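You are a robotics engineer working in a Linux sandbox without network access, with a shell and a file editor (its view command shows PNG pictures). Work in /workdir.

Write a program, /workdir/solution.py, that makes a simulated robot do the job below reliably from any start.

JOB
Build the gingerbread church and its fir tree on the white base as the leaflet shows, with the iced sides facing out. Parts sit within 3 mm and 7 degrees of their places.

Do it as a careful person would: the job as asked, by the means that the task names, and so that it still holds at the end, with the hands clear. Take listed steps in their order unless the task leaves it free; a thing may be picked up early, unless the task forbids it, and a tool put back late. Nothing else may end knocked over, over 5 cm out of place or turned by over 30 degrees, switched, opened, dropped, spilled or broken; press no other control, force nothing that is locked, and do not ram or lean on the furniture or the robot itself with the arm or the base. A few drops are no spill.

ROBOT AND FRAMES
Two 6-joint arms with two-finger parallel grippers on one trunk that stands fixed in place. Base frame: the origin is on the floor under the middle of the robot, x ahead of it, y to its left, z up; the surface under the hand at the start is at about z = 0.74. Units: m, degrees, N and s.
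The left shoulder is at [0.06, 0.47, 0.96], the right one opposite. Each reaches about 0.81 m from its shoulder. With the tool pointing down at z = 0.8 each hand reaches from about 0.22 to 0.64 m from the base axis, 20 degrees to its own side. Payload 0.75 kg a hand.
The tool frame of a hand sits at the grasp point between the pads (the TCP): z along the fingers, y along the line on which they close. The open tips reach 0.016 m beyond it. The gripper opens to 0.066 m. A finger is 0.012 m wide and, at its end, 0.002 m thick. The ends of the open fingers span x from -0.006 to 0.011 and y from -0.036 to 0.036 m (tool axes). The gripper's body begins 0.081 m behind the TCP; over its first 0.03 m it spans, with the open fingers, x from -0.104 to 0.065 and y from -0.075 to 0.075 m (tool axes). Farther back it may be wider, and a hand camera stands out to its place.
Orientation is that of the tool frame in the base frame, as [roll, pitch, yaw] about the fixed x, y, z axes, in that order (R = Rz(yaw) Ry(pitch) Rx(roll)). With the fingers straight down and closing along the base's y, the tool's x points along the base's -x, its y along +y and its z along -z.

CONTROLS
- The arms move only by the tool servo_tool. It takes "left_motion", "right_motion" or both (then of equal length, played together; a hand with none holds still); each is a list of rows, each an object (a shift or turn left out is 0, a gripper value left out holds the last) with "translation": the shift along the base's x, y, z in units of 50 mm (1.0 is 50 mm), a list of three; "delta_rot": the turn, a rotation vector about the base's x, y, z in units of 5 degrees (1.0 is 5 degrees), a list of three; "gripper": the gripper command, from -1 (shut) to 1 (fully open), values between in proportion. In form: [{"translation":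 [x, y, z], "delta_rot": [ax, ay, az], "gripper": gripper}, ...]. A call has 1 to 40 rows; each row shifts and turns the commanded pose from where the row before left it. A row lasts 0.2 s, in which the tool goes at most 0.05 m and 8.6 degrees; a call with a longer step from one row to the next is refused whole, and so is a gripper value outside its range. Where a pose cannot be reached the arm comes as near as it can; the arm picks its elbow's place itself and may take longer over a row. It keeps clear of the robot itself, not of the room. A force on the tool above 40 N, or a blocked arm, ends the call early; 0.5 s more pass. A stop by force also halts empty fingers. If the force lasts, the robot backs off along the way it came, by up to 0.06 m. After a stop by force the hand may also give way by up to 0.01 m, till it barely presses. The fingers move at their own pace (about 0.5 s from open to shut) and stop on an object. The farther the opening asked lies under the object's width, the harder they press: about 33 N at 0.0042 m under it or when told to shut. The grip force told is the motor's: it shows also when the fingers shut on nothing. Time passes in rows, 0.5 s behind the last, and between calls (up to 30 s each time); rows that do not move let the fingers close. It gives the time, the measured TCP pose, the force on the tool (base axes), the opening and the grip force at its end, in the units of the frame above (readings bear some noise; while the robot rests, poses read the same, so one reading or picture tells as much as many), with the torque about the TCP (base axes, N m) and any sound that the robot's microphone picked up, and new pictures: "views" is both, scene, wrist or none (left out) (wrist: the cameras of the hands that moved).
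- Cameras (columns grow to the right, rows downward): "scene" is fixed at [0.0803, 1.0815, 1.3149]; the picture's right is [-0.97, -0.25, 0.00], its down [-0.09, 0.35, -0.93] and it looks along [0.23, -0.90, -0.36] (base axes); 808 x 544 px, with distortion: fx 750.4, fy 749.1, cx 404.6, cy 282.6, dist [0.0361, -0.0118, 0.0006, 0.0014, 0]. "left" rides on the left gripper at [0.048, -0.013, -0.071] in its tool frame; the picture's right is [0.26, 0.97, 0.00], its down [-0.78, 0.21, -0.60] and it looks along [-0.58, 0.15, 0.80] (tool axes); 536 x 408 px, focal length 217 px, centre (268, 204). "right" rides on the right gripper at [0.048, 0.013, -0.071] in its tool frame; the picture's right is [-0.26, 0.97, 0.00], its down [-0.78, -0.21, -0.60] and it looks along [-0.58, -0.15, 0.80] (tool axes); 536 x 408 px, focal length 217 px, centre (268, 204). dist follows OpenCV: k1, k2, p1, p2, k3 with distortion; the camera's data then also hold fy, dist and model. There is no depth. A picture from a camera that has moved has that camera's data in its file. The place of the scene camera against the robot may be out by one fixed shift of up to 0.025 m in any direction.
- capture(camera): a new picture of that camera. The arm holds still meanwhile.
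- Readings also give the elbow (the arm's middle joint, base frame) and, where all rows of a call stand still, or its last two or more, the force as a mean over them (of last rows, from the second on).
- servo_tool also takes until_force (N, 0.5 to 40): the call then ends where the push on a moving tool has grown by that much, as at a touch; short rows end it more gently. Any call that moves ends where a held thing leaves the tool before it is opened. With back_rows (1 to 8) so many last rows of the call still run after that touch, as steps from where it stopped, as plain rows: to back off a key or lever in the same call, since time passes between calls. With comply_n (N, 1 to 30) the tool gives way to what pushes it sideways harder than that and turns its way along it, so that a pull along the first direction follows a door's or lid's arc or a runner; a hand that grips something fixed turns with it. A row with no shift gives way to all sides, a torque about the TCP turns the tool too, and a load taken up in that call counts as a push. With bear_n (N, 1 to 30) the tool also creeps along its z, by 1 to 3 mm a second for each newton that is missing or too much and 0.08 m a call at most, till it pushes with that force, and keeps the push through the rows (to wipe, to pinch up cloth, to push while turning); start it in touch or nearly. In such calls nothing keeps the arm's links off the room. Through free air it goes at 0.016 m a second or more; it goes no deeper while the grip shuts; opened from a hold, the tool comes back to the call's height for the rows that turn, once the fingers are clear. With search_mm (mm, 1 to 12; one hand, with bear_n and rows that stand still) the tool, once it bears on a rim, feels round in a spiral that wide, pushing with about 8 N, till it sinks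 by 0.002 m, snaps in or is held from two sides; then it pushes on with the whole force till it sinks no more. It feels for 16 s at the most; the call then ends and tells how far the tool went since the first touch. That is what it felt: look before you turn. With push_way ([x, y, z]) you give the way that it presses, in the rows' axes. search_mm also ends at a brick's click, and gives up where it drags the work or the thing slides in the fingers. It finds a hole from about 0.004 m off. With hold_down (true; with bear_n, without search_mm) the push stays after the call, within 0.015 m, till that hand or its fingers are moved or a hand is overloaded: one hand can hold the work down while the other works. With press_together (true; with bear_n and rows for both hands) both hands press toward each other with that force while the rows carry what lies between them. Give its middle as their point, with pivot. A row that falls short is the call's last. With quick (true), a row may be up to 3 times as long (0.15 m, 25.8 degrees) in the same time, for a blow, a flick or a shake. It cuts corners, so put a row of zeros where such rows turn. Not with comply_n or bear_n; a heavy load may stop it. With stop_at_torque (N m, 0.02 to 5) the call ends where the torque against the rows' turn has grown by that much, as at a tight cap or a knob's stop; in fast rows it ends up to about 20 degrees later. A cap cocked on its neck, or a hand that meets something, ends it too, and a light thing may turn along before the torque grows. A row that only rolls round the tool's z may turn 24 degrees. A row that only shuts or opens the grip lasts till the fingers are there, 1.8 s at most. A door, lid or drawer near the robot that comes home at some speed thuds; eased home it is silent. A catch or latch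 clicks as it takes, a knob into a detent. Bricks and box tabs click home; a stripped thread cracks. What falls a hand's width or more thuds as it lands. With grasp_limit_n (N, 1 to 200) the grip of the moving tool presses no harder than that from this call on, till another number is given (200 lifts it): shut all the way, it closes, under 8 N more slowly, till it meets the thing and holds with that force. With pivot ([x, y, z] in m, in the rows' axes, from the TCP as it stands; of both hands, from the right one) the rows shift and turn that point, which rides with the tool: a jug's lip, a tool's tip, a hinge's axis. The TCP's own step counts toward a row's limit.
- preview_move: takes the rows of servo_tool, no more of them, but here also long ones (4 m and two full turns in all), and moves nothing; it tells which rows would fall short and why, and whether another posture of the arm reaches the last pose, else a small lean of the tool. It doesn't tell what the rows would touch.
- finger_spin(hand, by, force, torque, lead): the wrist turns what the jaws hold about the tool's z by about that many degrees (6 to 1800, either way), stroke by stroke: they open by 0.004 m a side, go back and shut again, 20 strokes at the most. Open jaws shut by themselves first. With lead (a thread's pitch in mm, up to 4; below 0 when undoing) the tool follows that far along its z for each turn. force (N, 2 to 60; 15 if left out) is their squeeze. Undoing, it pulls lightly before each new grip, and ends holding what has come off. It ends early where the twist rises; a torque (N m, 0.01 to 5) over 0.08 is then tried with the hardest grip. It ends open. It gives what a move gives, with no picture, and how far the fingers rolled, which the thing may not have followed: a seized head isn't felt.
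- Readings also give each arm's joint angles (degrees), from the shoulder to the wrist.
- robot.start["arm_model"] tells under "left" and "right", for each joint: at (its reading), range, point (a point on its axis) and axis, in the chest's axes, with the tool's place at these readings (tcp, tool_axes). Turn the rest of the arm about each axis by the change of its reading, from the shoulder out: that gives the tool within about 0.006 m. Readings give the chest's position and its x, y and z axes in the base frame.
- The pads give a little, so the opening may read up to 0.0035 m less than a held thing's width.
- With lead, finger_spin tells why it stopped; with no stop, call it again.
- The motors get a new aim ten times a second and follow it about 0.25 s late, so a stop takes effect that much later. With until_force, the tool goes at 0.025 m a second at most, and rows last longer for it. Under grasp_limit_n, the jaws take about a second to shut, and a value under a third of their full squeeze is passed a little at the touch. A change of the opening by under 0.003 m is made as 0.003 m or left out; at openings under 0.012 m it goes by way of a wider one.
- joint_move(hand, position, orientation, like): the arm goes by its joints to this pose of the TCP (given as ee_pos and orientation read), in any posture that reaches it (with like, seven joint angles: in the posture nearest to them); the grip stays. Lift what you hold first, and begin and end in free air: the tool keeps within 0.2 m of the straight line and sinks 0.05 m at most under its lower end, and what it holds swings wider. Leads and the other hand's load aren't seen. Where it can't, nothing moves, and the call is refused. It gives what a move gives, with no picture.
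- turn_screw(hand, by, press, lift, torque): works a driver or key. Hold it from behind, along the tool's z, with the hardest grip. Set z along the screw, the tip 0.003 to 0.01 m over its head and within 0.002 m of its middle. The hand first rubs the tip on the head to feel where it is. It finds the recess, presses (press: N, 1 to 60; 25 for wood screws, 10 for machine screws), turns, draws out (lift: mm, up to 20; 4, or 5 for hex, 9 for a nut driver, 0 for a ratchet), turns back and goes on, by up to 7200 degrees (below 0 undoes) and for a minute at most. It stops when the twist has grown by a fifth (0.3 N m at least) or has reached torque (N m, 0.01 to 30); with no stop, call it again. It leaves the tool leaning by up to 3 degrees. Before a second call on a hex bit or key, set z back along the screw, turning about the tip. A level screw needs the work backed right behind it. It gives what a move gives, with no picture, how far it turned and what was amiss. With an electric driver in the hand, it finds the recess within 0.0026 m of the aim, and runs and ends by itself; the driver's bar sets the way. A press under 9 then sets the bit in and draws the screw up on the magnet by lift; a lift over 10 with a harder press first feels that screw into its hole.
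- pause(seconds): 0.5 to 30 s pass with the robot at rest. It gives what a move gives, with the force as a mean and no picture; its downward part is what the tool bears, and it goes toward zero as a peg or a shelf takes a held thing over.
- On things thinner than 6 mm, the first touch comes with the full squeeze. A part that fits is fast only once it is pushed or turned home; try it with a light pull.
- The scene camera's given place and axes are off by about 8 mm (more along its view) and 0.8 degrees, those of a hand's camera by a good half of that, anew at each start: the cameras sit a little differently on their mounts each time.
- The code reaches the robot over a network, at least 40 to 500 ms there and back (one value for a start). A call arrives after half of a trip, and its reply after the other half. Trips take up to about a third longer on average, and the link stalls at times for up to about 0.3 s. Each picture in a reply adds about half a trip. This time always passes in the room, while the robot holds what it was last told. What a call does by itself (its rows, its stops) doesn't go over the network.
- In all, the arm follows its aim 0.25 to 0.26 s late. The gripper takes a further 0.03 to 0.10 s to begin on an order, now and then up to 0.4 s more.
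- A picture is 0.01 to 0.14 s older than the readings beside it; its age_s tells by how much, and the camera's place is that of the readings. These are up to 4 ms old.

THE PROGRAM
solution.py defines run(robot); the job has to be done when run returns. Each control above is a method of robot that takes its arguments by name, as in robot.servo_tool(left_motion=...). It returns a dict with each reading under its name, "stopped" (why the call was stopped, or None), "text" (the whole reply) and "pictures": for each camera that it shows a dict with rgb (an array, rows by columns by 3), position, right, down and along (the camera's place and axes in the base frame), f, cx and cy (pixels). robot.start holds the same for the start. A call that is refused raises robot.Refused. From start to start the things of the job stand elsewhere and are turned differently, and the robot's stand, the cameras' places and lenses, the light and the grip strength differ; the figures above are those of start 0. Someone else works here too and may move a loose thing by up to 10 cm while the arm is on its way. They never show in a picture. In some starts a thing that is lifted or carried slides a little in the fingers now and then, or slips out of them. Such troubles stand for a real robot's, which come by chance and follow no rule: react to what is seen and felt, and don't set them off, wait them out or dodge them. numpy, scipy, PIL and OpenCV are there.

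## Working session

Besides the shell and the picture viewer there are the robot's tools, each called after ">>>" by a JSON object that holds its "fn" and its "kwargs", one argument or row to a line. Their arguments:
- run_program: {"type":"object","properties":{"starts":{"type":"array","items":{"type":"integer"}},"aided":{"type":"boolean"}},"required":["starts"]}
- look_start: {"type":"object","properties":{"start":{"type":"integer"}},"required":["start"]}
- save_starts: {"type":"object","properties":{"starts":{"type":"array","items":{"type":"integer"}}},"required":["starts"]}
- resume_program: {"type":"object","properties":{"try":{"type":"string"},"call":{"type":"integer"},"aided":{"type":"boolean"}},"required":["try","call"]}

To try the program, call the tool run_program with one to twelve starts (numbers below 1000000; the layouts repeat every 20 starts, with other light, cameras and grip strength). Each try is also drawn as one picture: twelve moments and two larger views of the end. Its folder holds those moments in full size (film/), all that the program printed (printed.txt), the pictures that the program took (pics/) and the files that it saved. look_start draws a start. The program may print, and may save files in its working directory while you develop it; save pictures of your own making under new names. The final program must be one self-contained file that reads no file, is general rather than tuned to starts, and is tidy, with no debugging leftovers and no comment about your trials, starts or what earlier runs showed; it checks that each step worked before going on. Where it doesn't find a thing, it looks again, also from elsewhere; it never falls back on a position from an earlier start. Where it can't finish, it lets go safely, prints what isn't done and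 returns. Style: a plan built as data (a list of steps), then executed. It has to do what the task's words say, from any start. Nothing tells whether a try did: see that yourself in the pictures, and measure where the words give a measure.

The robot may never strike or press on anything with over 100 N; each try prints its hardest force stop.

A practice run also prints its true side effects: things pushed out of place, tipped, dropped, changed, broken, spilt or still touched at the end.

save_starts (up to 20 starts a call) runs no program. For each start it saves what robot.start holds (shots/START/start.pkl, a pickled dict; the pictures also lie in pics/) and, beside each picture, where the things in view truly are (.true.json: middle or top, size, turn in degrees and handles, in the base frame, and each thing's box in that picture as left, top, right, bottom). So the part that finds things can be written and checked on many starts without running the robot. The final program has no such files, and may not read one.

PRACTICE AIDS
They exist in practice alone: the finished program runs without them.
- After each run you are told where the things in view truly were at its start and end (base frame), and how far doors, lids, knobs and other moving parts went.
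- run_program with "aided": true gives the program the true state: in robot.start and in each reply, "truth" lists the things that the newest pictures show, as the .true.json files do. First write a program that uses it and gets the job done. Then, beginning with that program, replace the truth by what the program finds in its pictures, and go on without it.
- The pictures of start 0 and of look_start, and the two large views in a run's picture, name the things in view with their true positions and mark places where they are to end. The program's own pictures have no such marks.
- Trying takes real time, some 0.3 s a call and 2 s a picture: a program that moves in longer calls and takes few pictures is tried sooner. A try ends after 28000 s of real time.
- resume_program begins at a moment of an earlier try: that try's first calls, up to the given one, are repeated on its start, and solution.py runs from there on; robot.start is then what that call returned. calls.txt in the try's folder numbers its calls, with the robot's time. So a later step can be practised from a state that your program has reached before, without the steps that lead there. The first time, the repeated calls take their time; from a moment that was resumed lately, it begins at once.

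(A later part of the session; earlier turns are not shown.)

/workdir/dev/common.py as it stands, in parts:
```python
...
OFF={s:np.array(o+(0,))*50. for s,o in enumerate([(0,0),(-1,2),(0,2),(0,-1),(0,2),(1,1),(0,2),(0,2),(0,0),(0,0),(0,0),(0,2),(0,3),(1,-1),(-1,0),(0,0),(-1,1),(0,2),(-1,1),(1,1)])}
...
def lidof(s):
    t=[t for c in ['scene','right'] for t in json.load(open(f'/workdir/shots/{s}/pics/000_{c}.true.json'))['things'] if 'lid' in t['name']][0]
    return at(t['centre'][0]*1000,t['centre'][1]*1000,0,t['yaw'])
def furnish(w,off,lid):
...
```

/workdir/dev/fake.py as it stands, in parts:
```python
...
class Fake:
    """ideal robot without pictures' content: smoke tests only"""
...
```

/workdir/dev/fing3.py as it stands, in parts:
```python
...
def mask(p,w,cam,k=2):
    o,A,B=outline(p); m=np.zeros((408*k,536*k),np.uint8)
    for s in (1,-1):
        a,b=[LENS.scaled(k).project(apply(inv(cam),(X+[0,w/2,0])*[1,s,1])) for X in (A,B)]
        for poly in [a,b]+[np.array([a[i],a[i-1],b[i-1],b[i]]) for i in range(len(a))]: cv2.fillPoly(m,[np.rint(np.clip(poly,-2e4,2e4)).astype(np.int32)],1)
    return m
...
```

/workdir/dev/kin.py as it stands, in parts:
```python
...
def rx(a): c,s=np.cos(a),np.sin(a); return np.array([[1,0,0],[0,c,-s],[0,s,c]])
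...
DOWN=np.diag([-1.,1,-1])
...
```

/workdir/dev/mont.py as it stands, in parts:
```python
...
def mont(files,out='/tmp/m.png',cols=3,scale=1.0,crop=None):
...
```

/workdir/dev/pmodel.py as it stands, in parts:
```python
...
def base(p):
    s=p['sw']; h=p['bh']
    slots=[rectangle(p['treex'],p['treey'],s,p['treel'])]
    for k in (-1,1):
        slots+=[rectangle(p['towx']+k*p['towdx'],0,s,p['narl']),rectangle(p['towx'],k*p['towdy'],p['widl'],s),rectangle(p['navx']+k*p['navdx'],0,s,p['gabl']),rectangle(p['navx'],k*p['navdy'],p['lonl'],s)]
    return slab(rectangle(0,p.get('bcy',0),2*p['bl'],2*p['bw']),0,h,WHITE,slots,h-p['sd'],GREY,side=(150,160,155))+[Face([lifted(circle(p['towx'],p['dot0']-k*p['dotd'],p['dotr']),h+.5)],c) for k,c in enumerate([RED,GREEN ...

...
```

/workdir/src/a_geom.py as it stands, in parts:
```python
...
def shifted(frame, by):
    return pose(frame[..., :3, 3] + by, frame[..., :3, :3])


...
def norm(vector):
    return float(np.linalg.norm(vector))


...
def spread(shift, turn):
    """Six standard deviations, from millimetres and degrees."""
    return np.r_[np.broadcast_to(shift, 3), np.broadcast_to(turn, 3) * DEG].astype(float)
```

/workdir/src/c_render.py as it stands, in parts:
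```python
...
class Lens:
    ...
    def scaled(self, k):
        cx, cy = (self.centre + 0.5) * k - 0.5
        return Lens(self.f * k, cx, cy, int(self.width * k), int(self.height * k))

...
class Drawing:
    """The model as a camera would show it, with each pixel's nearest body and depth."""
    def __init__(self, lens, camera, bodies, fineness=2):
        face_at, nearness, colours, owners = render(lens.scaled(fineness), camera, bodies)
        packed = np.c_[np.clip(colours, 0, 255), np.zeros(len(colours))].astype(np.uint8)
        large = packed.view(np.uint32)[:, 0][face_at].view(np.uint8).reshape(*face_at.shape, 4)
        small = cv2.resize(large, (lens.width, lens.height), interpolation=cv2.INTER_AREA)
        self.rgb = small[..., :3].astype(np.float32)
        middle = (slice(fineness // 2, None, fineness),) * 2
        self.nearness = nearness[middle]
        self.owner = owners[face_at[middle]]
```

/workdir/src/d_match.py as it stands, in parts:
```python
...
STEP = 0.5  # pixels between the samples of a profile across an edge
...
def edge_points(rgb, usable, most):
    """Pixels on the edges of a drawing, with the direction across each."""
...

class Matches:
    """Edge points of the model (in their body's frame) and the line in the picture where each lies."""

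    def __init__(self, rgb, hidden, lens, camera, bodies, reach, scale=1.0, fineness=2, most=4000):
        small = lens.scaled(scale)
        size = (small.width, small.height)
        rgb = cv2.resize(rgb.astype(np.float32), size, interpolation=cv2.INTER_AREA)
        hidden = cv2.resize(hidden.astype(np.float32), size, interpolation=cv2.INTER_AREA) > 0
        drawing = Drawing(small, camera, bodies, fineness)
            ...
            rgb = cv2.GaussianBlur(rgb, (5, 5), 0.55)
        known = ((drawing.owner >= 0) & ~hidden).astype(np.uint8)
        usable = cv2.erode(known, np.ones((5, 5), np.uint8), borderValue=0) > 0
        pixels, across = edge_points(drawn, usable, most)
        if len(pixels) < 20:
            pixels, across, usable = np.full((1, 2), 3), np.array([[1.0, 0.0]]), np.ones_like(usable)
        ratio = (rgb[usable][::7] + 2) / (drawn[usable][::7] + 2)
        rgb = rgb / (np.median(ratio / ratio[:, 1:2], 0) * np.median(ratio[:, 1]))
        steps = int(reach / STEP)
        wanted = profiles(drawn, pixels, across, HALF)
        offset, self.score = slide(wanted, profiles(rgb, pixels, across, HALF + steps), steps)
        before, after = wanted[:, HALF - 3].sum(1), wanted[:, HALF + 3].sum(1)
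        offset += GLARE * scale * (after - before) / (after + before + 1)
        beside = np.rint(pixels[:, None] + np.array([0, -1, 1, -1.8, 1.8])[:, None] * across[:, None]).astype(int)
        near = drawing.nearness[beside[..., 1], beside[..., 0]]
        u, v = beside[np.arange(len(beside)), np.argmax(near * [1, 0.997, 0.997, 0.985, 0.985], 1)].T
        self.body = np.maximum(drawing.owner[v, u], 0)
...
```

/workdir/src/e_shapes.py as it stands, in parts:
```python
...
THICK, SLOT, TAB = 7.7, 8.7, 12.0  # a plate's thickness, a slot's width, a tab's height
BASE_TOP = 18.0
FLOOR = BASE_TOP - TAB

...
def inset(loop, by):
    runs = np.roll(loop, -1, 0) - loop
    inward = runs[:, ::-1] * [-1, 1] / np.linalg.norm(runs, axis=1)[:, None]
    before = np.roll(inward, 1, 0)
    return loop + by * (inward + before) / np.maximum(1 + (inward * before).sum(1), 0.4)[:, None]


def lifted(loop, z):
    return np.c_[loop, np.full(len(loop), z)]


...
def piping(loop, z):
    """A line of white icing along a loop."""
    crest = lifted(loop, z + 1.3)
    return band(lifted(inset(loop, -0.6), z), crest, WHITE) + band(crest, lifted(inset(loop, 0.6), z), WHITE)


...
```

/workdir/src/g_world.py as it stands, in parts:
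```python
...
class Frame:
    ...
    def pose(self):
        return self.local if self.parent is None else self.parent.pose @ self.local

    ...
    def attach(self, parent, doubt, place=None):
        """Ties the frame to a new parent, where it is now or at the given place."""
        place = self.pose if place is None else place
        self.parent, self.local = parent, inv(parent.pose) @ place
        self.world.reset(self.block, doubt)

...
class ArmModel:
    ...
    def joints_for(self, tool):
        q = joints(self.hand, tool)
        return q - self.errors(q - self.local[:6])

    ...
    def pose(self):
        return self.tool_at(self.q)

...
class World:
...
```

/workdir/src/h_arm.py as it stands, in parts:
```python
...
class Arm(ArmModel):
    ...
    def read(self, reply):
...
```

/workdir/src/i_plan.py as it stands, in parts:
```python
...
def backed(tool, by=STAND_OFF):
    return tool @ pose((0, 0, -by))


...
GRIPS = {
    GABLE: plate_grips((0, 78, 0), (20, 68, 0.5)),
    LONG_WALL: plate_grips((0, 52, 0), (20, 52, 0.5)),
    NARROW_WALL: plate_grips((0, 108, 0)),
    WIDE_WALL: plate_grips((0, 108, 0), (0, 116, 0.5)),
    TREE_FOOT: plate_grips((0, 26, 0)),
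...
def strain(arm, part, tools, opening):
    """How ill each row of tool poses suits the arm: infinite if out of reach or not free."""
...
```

```bash
cd /workdir/dev && cat > t22.py <<'E'
from harness import *
from fake import Fake
SL=35.6*DEG
T=[(GABLE,at(-3,0,6,-90),(0,)),(GABLE,at(119,0,6,90),(0,)),(LONG_WALL,at(58,41,6,180),(0,)),(LONG_WALL,at(58,-41,6),(0,)),(NARROW_WALL,at(-27,0,6,90),(0,)),(NARROW_WALL,at(-73,0,6,-90),(0,)),(WIDE_WALL,at(-50,26,6,180),(0,)),(WIDE_WALL,at(-50,-26,6),(0,)),
(ROOF,pose((58,27.97,90),rx(-SL)),(0,180)),(ROOF,pose((58,-27.97,90),rx(SL)),(0,180)),(STICK,at(58,0,116.2),(0,180)),(LID,at(-50,0,126),(0,180)),(TREE_FOOT,at(-112,-45,6,90),(0,180)),(SPIRE_FOOT,at(-50,0,133.5,90),(0,180)),(TREE_TOP,at(-112,-45,18),(0,180)),(SPIRE_TOP,at(-50,0,141),(0,180))]
for s in map(int,sys.argv[1:]):
    f=Fake(s); w=World(); A={h:Arm(f,w,h) for h in SIDE}; furnish(w,OFF[s],lidof(s)); A['left'].other,A['right'].other=A['right'],A['left']
    for a in A.values(): a.q=a.joints_for(pose((250,470*SIDE[a.hand],1040),DOWN))
    done=[]; line=[]
    for sh,pl,turns in T:
        best=(np.inf,); G=GRIPS[sh]; tools=np.array([g.tool for g in G]); gc=np.array([g.cost for g in G]); info=''
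        P=[t for t in w.things if t.shape is sh and t not in done]
        for p in P:
          for h,a in A.items():
            X=p.pose@tools; c1=strain(a,p,np.stack([backed(X,30),X,shifted(X,UP*20)],1),G[0].opening)
            for t in turns:
                Y=w.base.pose@pl@at(0,0,0,t)@tools; c2=strain(a,p,np.stack([shifted(Y,UP*(50 if 'top' in sh.name else 20)),Y,backed(Y,30)],1),min(66,G[0].width+8))
                c=c1+c2+gc; k=c.argmin()
                if c[k]<best[0]: best=(c[k],h,p,np.arccos(-tools[k,2,2])/DEG)
            if p is P[0]: info+=h[0]+'%.0f/%.0f'%((c1+gc).min(),(c2+gc).min())
        p=best[2] if len(best)>1 else P[0]; done.append(p); p.attach(w.base,spread(1,1),w.base.pose@pl)
        line.append(sh.name[:2]+(':%s%.0f(%.1f)'%(best[1][0],best[3],best[0]) if len(best)>1 else ':XX '+info.replace('inf','-')))
    print(s,OFF[s][:2],' '.join(line))
E
time python3 t22.py 0 1 2 3 5 12 13 14 16 4 6 7 8 9 10 11 15 17 18 19
```

```text
0 [0. 0.] ga:r10(0.4) ga:r0(0.2) lo:r10(0.5) lo:r0(0.2) na:l30(1.7) na:l20(0.8) wi:l20(4.3) wi:l20(2.2) ro:r30(1.6) ro:r10(0.4) pe:XX l-/-r1/- to:r20(2.9) fi:l20(1.8) sp:XX l1/1r-/1 fi:l10(1.0) sp:l40(1.7)
1 [-50. 100.] ga:r30(1.5) ga:r0(0.3) lo:r20(0.9) lo:r10(0.4) na:l0(0.4) na:l0(0.1) wi:l0(1.1) wi:l0(1.0) ro:r40(1.8) ro:l10(0.4) pe:XX l-/-r1/- to:XX l-/1r1/6 fi:l20(2.0) sp:l10(0.8) fi:l10(1.4) sp:l10(0.6)
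2 [  0. 100.] ga:r40(2.7) ga:r0(0.8) lo:r20(2.0) lo:r10(0.5) na:l10(0.6) na:l0(0.2) wi:l10(1.2) wi:l0(1.1) ro:r50(2.5) ro:l0(0.5) pe:XX l-/-r0/- to:XX l-/1r3/- fi:l20(1.8) sp:l10(0.8) fi:l10(1.0) sp:l20(0.9)
3 [  0. -50.] ga:r10(0.2) ga:r0(0.1) lo:r10(0.3) lo:r0(0.1) na:l50(4.6) na:XX l0/1r-/1 wi:XX l0/-r-/2 wi:l20(4.4) ro:r30(1.2) ro:r10(0.4) pe:XX l-/-r1/- to:r20(2.1) fi:l20(2.1) sp:XX l1/3r-/1 fi:l10(1.2) sp:l50(2.3)
5 [50. 50.] ga:r30(2.0) ga:r0(1.4) lo:r30(3.4) lo:r10(0.5) na:l30(1.5) na:l10(1.2) wi:XX l0/-r-/- wi:l10(2.1) ro:r50(2.8) ro:r0(0.4) pe:XX l-/-r1/- to:XX l-/1r1/5 fi:l20(1.6) sp:l20(2.6) fi:l10(1.0) sp:l40(1.8)
12 [  0. 150.] ga:XX l-/0r1/- ga:r20(0.9) lo:XX l-/1r0/- lo:r20(1.2) na:l0(0.5) na:l0(0.1) wi:l0(1.1) wi:l0(1.0) ro:l50(2.3) ro:l10(0.4) pe:XX l-/-r0/- to:XX l-/1r1/- fi:l20(2.0) sp:l10(0.8) fi:l10(1.1) sp:l10(0.6)
13 [ 50. -50.] ga:r10(0.5) ga:r0(0.3) lo:r10(0.6) lo:r0(0.2) na:XX l0/-r-/1 na:XX l1/3r-/1 wi:XX l1/-r-/- wi:XX l0/-r-/2 ro:r40(1.8) ro:r10(0.4) pe:XX l-/-r1/- to:r20(2.4) fi:l20(2.5) sp:XX l1/4r-/1 fi:l20(1.6) sp:l60(3.4)
14 [-50.   0.] ga:r10(0.2) ga:r0(0.1) lo:r10(0.3) lo:r0(0.2) na:l20(1.1) na:l10(0.3) wi:l20(2.1) wi:l10(1.3) ro:r20(1.1) ro:r10(0.4) pe:XX l-/-r1/- to:r20(2.1) fi:l20(1.7) sp:l20(1.4) fi:l10(1.0) sp:l20(1.3)
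16 [-50.  50.] ga:r20(0.6) ga:r0(0.1) lo:r10(0.4) lo:r0(0.2) na:l10(0.6) na:l0(0.2) wi:l10(1.2) wi:l10(1.1) ro:r30(1.5) ro:r0(0.3) pe:XX l-/-r1/- to:r40(3.1) fi:l20(1.8) sp:l10(0.9) fi:l10(1.2) sp:l20(0.8)
4 [  0. 100.] ga:r40(2.7) ga:r0(0.8) lo:r20(2.0) lo:r10(0.5) na:l10(0.6) na:l0(0.2) wi:l10(1.2) wi:l0(1.1) ro:r50(2.5) ro:l0(0.5) pe:XX l-/-r0/- to:XX l-/1r1/- fi:l20(1.8) sp:l10(0.8) fi:l10(1.0) sp:l20(0.9)
6 [  0. 100.] ga:r40(2.7) ga:r0(0.8) lo:r20(2.0) lo:r10(0.5) na:l10(0.6) na:l0(0.2) wi:l10(1.2) wi:l0(1.1) ro:r50(2.5) ro:l0(0.5) pe:XX l-/-r1/- to:XX l-/1r1/- fi:l20(1.8) sp:l10(0.8) fi:l10(1.0) sp:l20(0.9)
7 [  0. 100.] ga:r40(2.7) ga:r0(0.8) lo:r20(2.0) lo:r10(0.5) na:l10(0.6) na:l0(0.2) wi:l10(1.2) wi:l0(1.1) ro:r50(2.5) ro:l0(0.5) pe:XX l-/-r0/- to:XX l-/1r1/- fi:l20(1.8) sp:l10(0.8) fi:l10(1.0) sp:l20(0.9)
8 [0. 0.] ga:r10(0.4) ga:r0(0.2) lo:r10(0.5) lo:r0(0.2) na:l30(1.7) na:l20(0.8) wi:l20(4.3) wi:l20(2.2) ro:r30(1.6) ro:r10(0.4) pe:XX l-/-r1/- to:r30(2.5) fi:l20(1.8) sp:XX l1/1r-/1 fi:l10(1.0) sp:l40(1.7)
9 [0. 0.] ga:r10(0.4) ga:r0(0.2) lo:r10(0.5) lo:r0(0.2) na:l30(1.7) na:l20(0.8) wi:l20(4.3) wi:l20(2.2) ro:r30(1.6) ro:r10(0.4) pe:XX l-/-r1/- to:r30(2.6) fi:l20(1.8) sp:XX l1/1r-/1 fi:l10(1.0) sp:l40(1.7)
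10 [0. 0.] ga:r10(0.4) ga:r0(0.2) lo:r10(0.5) lo:r0(0.2) na:l30(1.7) na:l20(0.8) wi:l20(4.3) wi:l20(2.2) ro:r30(1.6) ro:r10(0.4) pe:XX l-/-r1/- to:r20(3.0) fi:l20(1.8) sp:XX l1/1r-/1 fi:l10(1.0) sp:l40(1.7)
11 [  0. 100.] ga:r40(2.7) ga:r0(0.8) lo:r20(2.0) lo:r10(0.5) na:l10(0.6) na:l0(0.2) wi:l10(1.2) wi:l0(1.1) ro:r50(2.5) ro:l0(0.5) pe:XX l-/-r0/- to:XX l-/1r1/- fi:l20(1.8) sp:l10(0.8) fi:l10(1.0) sp:l20(0.9)
15 [0. 0.] ga:r10(0.4) ga:r0(0.2) lo:r10(0.5) lo:r0(0.2) na:l30(1.7) na:l20(0.8) wi:l20(4.3) wi:l20(2.2) ro:r30(1.6) ro:r10(0.4) pe:XX l-/-r1/- to:r30(2.6) fi:l20(1.8) sp:XX l1/1r-/1 fi:l10(1.0) sp:l40(1.7)
17 [  0. 100.] ga:r40(2.7) ga:r0(0.8) lo:r20(2.0) lo:r10(0.5) na:l10(0.6) na:l0(0.2) wi:l10(1.2) wi:l0(1.1) ro:r50(2.5) ro:l0(0.5) pe:XX l-/-r1/- to:XX l-/1r2/- fi:l20(1.8) sp:l10(0.8) fi:l10(1.0) sp:l20(0.9)
18 [-50.  50.] ga:r20(0.6) ga:r0(0.1) lo:r10(0.4) lo:r0(0.2) na:l10(0.6) na:l0(0.2) wi:l10(1.2) wi:l10(1.1) ro:r30(1.5) ro:r0(0.3) pe:XX l-/-r1/- to:r40(3.1) fi:l20(1.8) sp:l10(0.9) fi:l10(1.2) sp:l20(0.8)
19 [50. 50.] ga:r30(2.0) ga:r0(1.4) lo:r30(3.4) lo:r10(0.5) na:l30(1.5) na:l10(1.2) wi:XX l0/-r-/- wi:l10(2.1) ro:r50(2.8) ro:r0(0.4) pe:XX l-/-r0/- to:XX l-/1r1/5 fi:l20(1.6) sp:l20(2.6) fi:l10(1.0) sp:l40(1.8)
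real	0m32.707s
user	0m31.941s
sys	0m0.740s
```

```bash
cd /workdir/dev && cat > t23.py <<'E'
from harness import *
SH={s.name:s for s in globals().values() if isinstance(s,Shape)}
def bodies(r):
    out=[];T=r['things']
    for i,(n,p) in enumerate(T): out.append(((SH[T[i+1][0]].stand if n in('holder','cradle') else SH[n]).mesh,p))
    return out
if __name__=='__main__':
    L=pickle.load(open(sys.argv[1]+'/log.pkl','rb')); ims=[]
    if len(sys.argv)==2: print([(i,r['tag'][:8]) for i,r in enumerate(L)])
    for i in map(int,sys.argv[2:]):
        r=L[i]; v=r['view']; B=bodies(r); d=Drawing(v.lens,r['cam'],B,3); m=Matches(v.rgb,v.hidden,v.lens,r['cam'],B,2,1,3,6000)
        im=v.rgb.copy(); good=(m.score>.62)&(np.abs(m.miss)<.6); p=np.rint(m.seen).astype(int); im[p[:,1],p[:,0]]=np.where(good[:,None],[0,255,0],np.where((m.score>.62)[:,None],[255,255,0],[255,0,255]))
        ims+=[v.rgb,d.rgb.astype(np.uint8),im]
    if ims: mont(ims,cols=3,scale=1.5,crop=(60,0,480,330))
E
python3 t23.py ../runs/010_start16 4 5 9; grep -n "#" ../runs/007_start0/out.txt | cut -c1-110 | sed 's/\[.*\]//' | head -50
```

```text
(no output)
```

View /tmp/m.png

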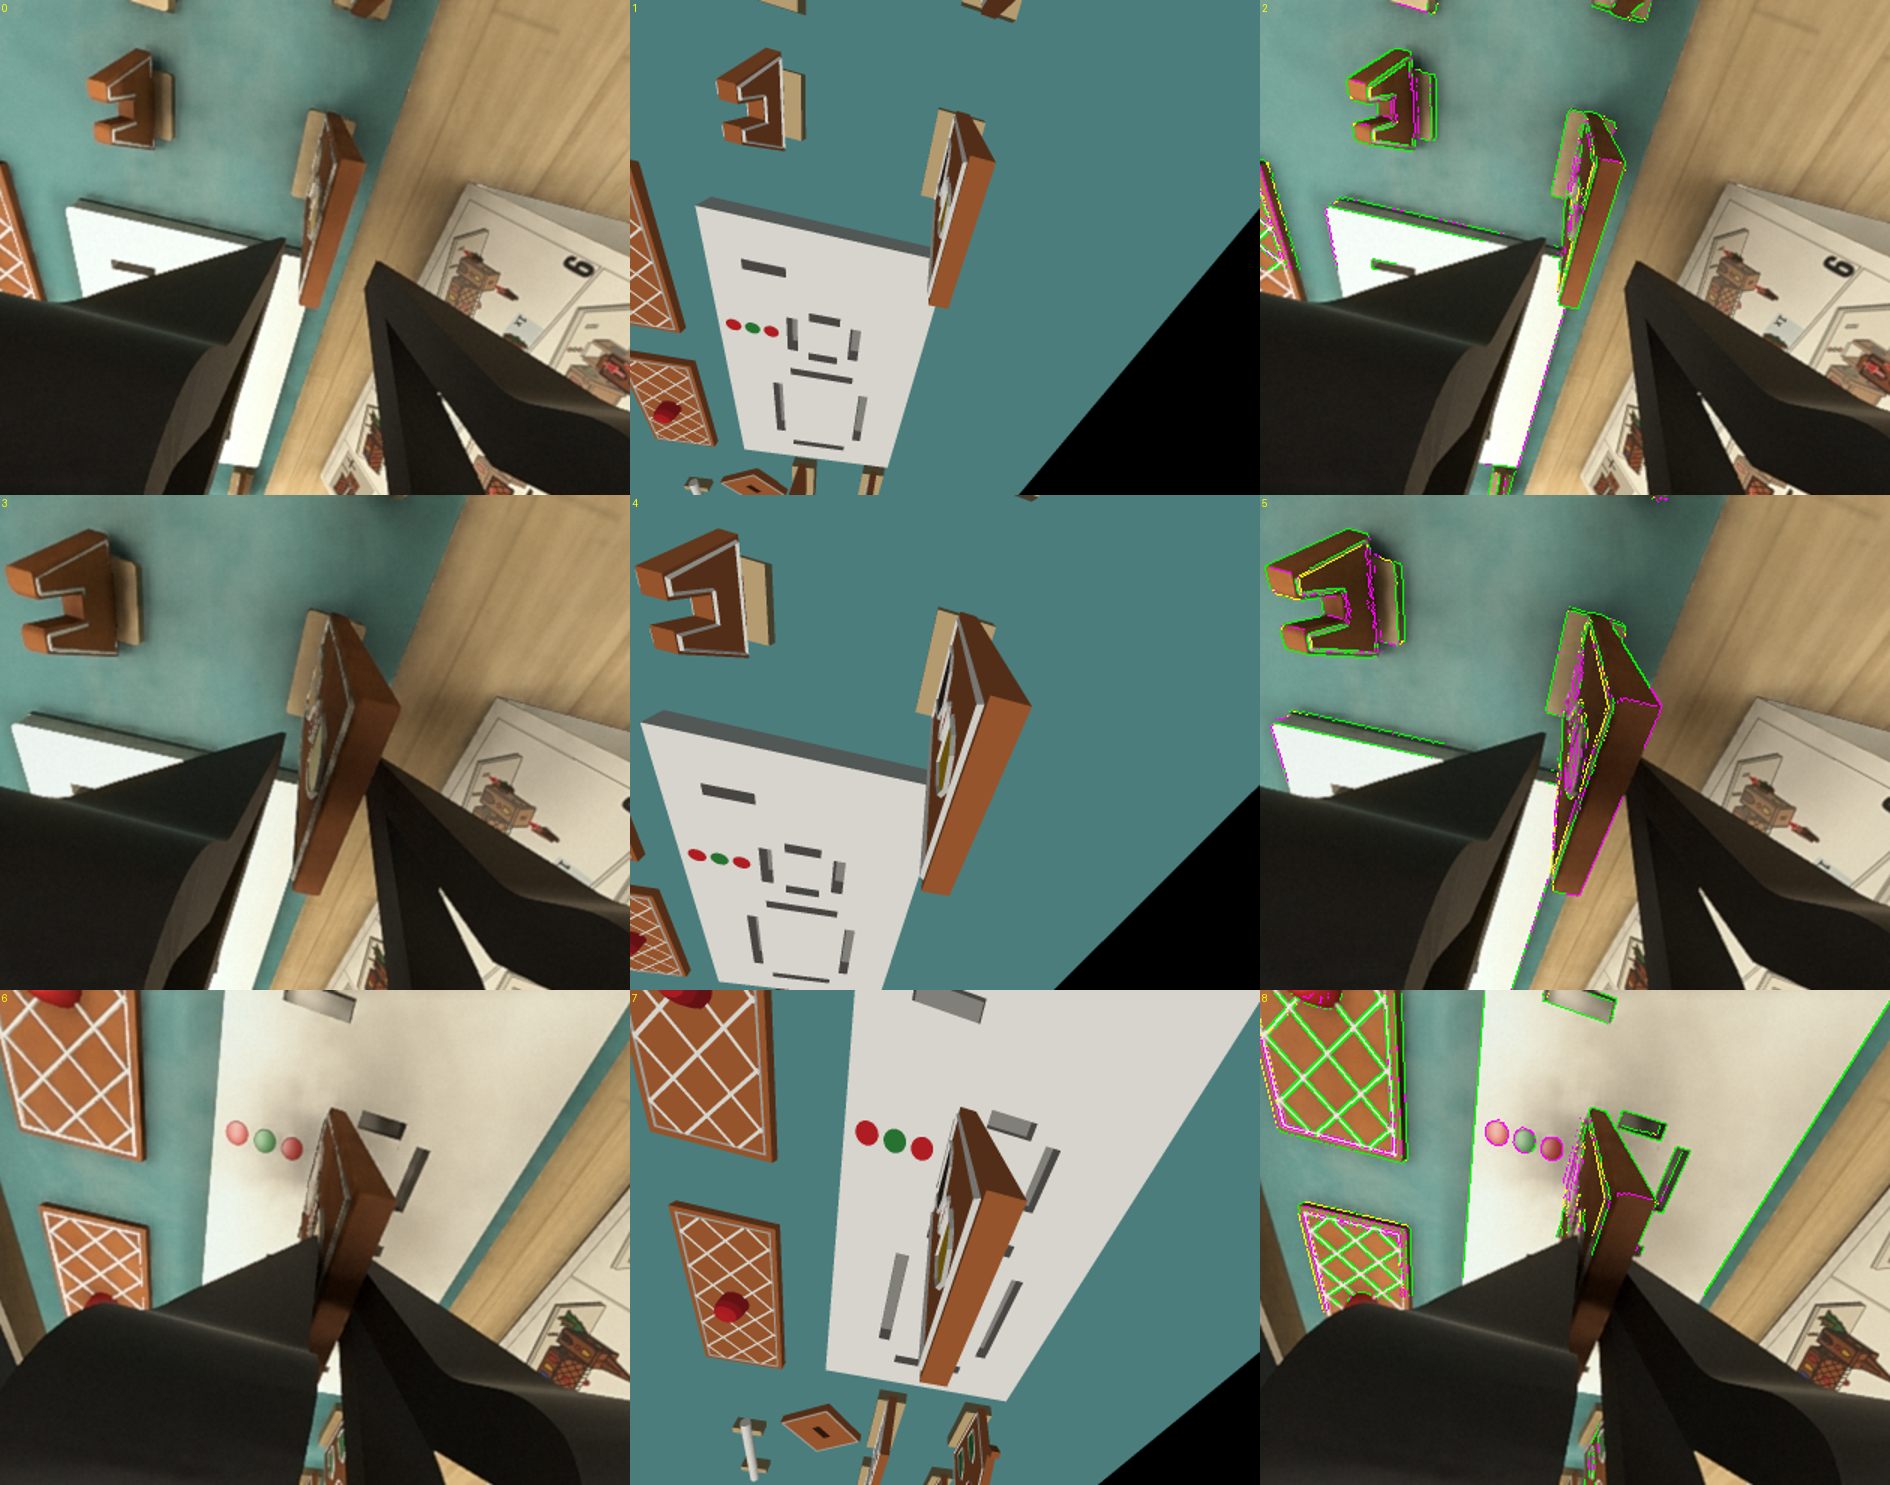

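```bash
cd /workdir && python3 - <<'E'
import re
s=open('src/d_match.py').read()
old=s[s.index("class Matches:"):s.index("        steps = int(reach / STEP)")]
new='''def backdrop(rgb, free):
    """What lies behind the things, continued from the free pixels around them."""
    blend = np.dstack([rgb * free[..., None], free]).astype(np.float32)
    blend = cv2.blur(blend, (13, 13)) + 0.02 * cv2.blur(blend, (41, 41)) + 1e-5
    return blend[..., :3] / blend[..., 3:]


def shrunk(mask, by):
    return cv2.erode(mask.astype(np.uint8), np.ones((2 * by + 1,) * 2, np.uint8), borderValue=0) > 0


class Matches:
    """Edge points of the model (in their body's frame) and the line in the picture where each lies.

    The first body is the ground: it sets the white balance and is then replaced by what the picture shows.
    """

    def __init__(self, rgb, hidden, lens, camera, bodies, reach, scale=1.0, fineness=3, most=6000):
        small = lens.scaled(scale)
        size = (small.width, small.height)
        rgb = cv2.resize(rgb.astype(np.float32), size, interpolation=cv2.INTER_AREA)
        hidden = cv2.resize(hidden.astype(np.float32), size, interpolation=cv2.INTER_AREA) > 0
        if scale < 1:
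            rgb = cv2.GaussianBlur(rgb, (5, 5), 0.55)
        drawing = Drawing(small, camera, bodies, fineness)
        free = shrunk(drawing.owner <= 0, int(reach) + 1)
        known = ~hidden & (drawing.owner >= 0) & ~shrunk(free, int(25 * scale))
        known[0, 0] = True
        ratio = (rgb[known][::5] + 2) / (drawing.rgb[known][::5] + 2)
        rgb = rgb / (np.median(ratio / ratio[:, 1:2], 0) * np.median(ratio[:, 1]))
        drawn = drawing.over(backdrop(rgb, free & ~hidden)) if scale == 1 else drawing.rgb
        drawn = cv2.GaussianBlur(drawn, (5, 5), 0.65)
        pixels, across = edge_points(drawn, shrunk(~hidden, 2) & ~shrunk(drawing.owner <= 0, 1), most)
        if len(pixels) == 0:
            pixels, across = np.full((1, 2), 3), np.array([[1.0, 0.0]])
'''
open('src/d_match.py','w').write(s.replace(old,new))
s=open('src/c_render.py').read()
old=s[s.index("        packed = np.c_"):]
new='''        packed = np.c_[np.clip(colours, 0, 255), 255 * (owners <= 0)].astype(np.uint8)
        packed[owners <= 0, :3] = self.ground = bodies[0][0].colours[0].astype(np.float32)
        large = packed.view(np.uint32)[:, 0][face_at].view(np.uint8).reshape(*face_at.shape, 4)
        small = cv2.resize(large, (lens.width, lens.height), interpolation=cv2.INTER_AREA).astype(np.float32)
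        self.rgb, self.bare = small[..., :3], small[..., 3:] / 255
        middle = (slice(fineness // 2, None, fineness),) * 2
        self.nearness = nearness[middle]
        self.owner = owners[face_at[middle]]

    def over(self, backdrop):
        """The drawing with this backdrop in place of the first body, the ground."""
        return self.rgb + self.bare * (backdrop - self.ground)
'''
open('src/c_render.py','w').write(s.replace(old,new))
s=open('src/e_shapes.py').read()
s=s.replace("lifted(loop, z + 1.3)","lifted(loop, z + float(os.environ.get('CR',1.3)))").replace("inset(loop, -0.6)","inset(loop, -PW)").replace("inset(loop, 0.6)","inset(loop, PW)").replace("BASE_TOP = 18.0","BASE_TOP = 18.0\nimport os; PW=float(os.environ.get('PW',.6)); THICK=float(os.environ.get('TH',7.7))")
open('src/e_shapes.py','w').write(s)
E
cd dev; cat > t24.py <<'E'
from t23 import *
out=[]
for run in ('007_start0','007_start16','010_start16'):
    L=pickle.load(open(f'../runs/{run}/log.pkl','rb'))[:60 if '007' in run else 12]
    for r in L[4::3]:
        v=r['view']; B=bodies(r); m=Matches(v.rgb,v.hidden,v.lens,r['cam'],B,2,1,3,6000)
        d=np.array([norm(b[1][:3,3]-r['cam'][:3,3]) for b in B]); pl=np.array(['wall' in n or 'spire' in n for n,_ in r['things']])
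        g=np.clip((m.score-.55)/.3,0,1)/(1+(m.miss/.8)**2)**2
        out.append([f(s) for s in (pl[m.body]&(d[m.body]<200),pl[m.body]&(d[m.body]>=200),~pl[m.body]) for f in (lambda s:g[s].sum(),np.sum)])
o=np.sum(out,0); print(os.environ.get('CR'),os.environ.get('PW'),os.environ.get('TH'),(o[::2]/o[1::2]*100),o[::2])
E
for c in "1.3 .6" "0.9 .6" "0.6 .6" "0.35 .6" "0.9 .8" "0.6 .8" "0.35 .8" "0.6 1.0" ; do set -- $c; CR=$1 PW=$2 python3 t24.py; done
```

```text
1.3 .6 None [44.55 58.49 49.72] [13417.04 16446.63 42167.86]
0.9 .6 None [45.38 55.24 49.54] [13574.57 15285.58 42125.22]
0.6 .6 None [40.59 48.45 49.59] [11909.67 13170.43 42272.85]
0.35 .6 None [34.71 42.72 49.79] [ 9917.39 11248.76 42455.5 ]
0.9 .8 None [46.07 55.26 49.86] [14103.92 15522.62 42402.65]
0.6 .8 None [41.47 48.62 49.74] [12485.07 13464.35 42381.53]
0.35 .8 None [33.99 42.9  49.76] [10009.11 11609.48 42418.01]
0.6 1.0 None [39.   46.09 49.3 ] [11933.27 12935.95 41681.46]
```

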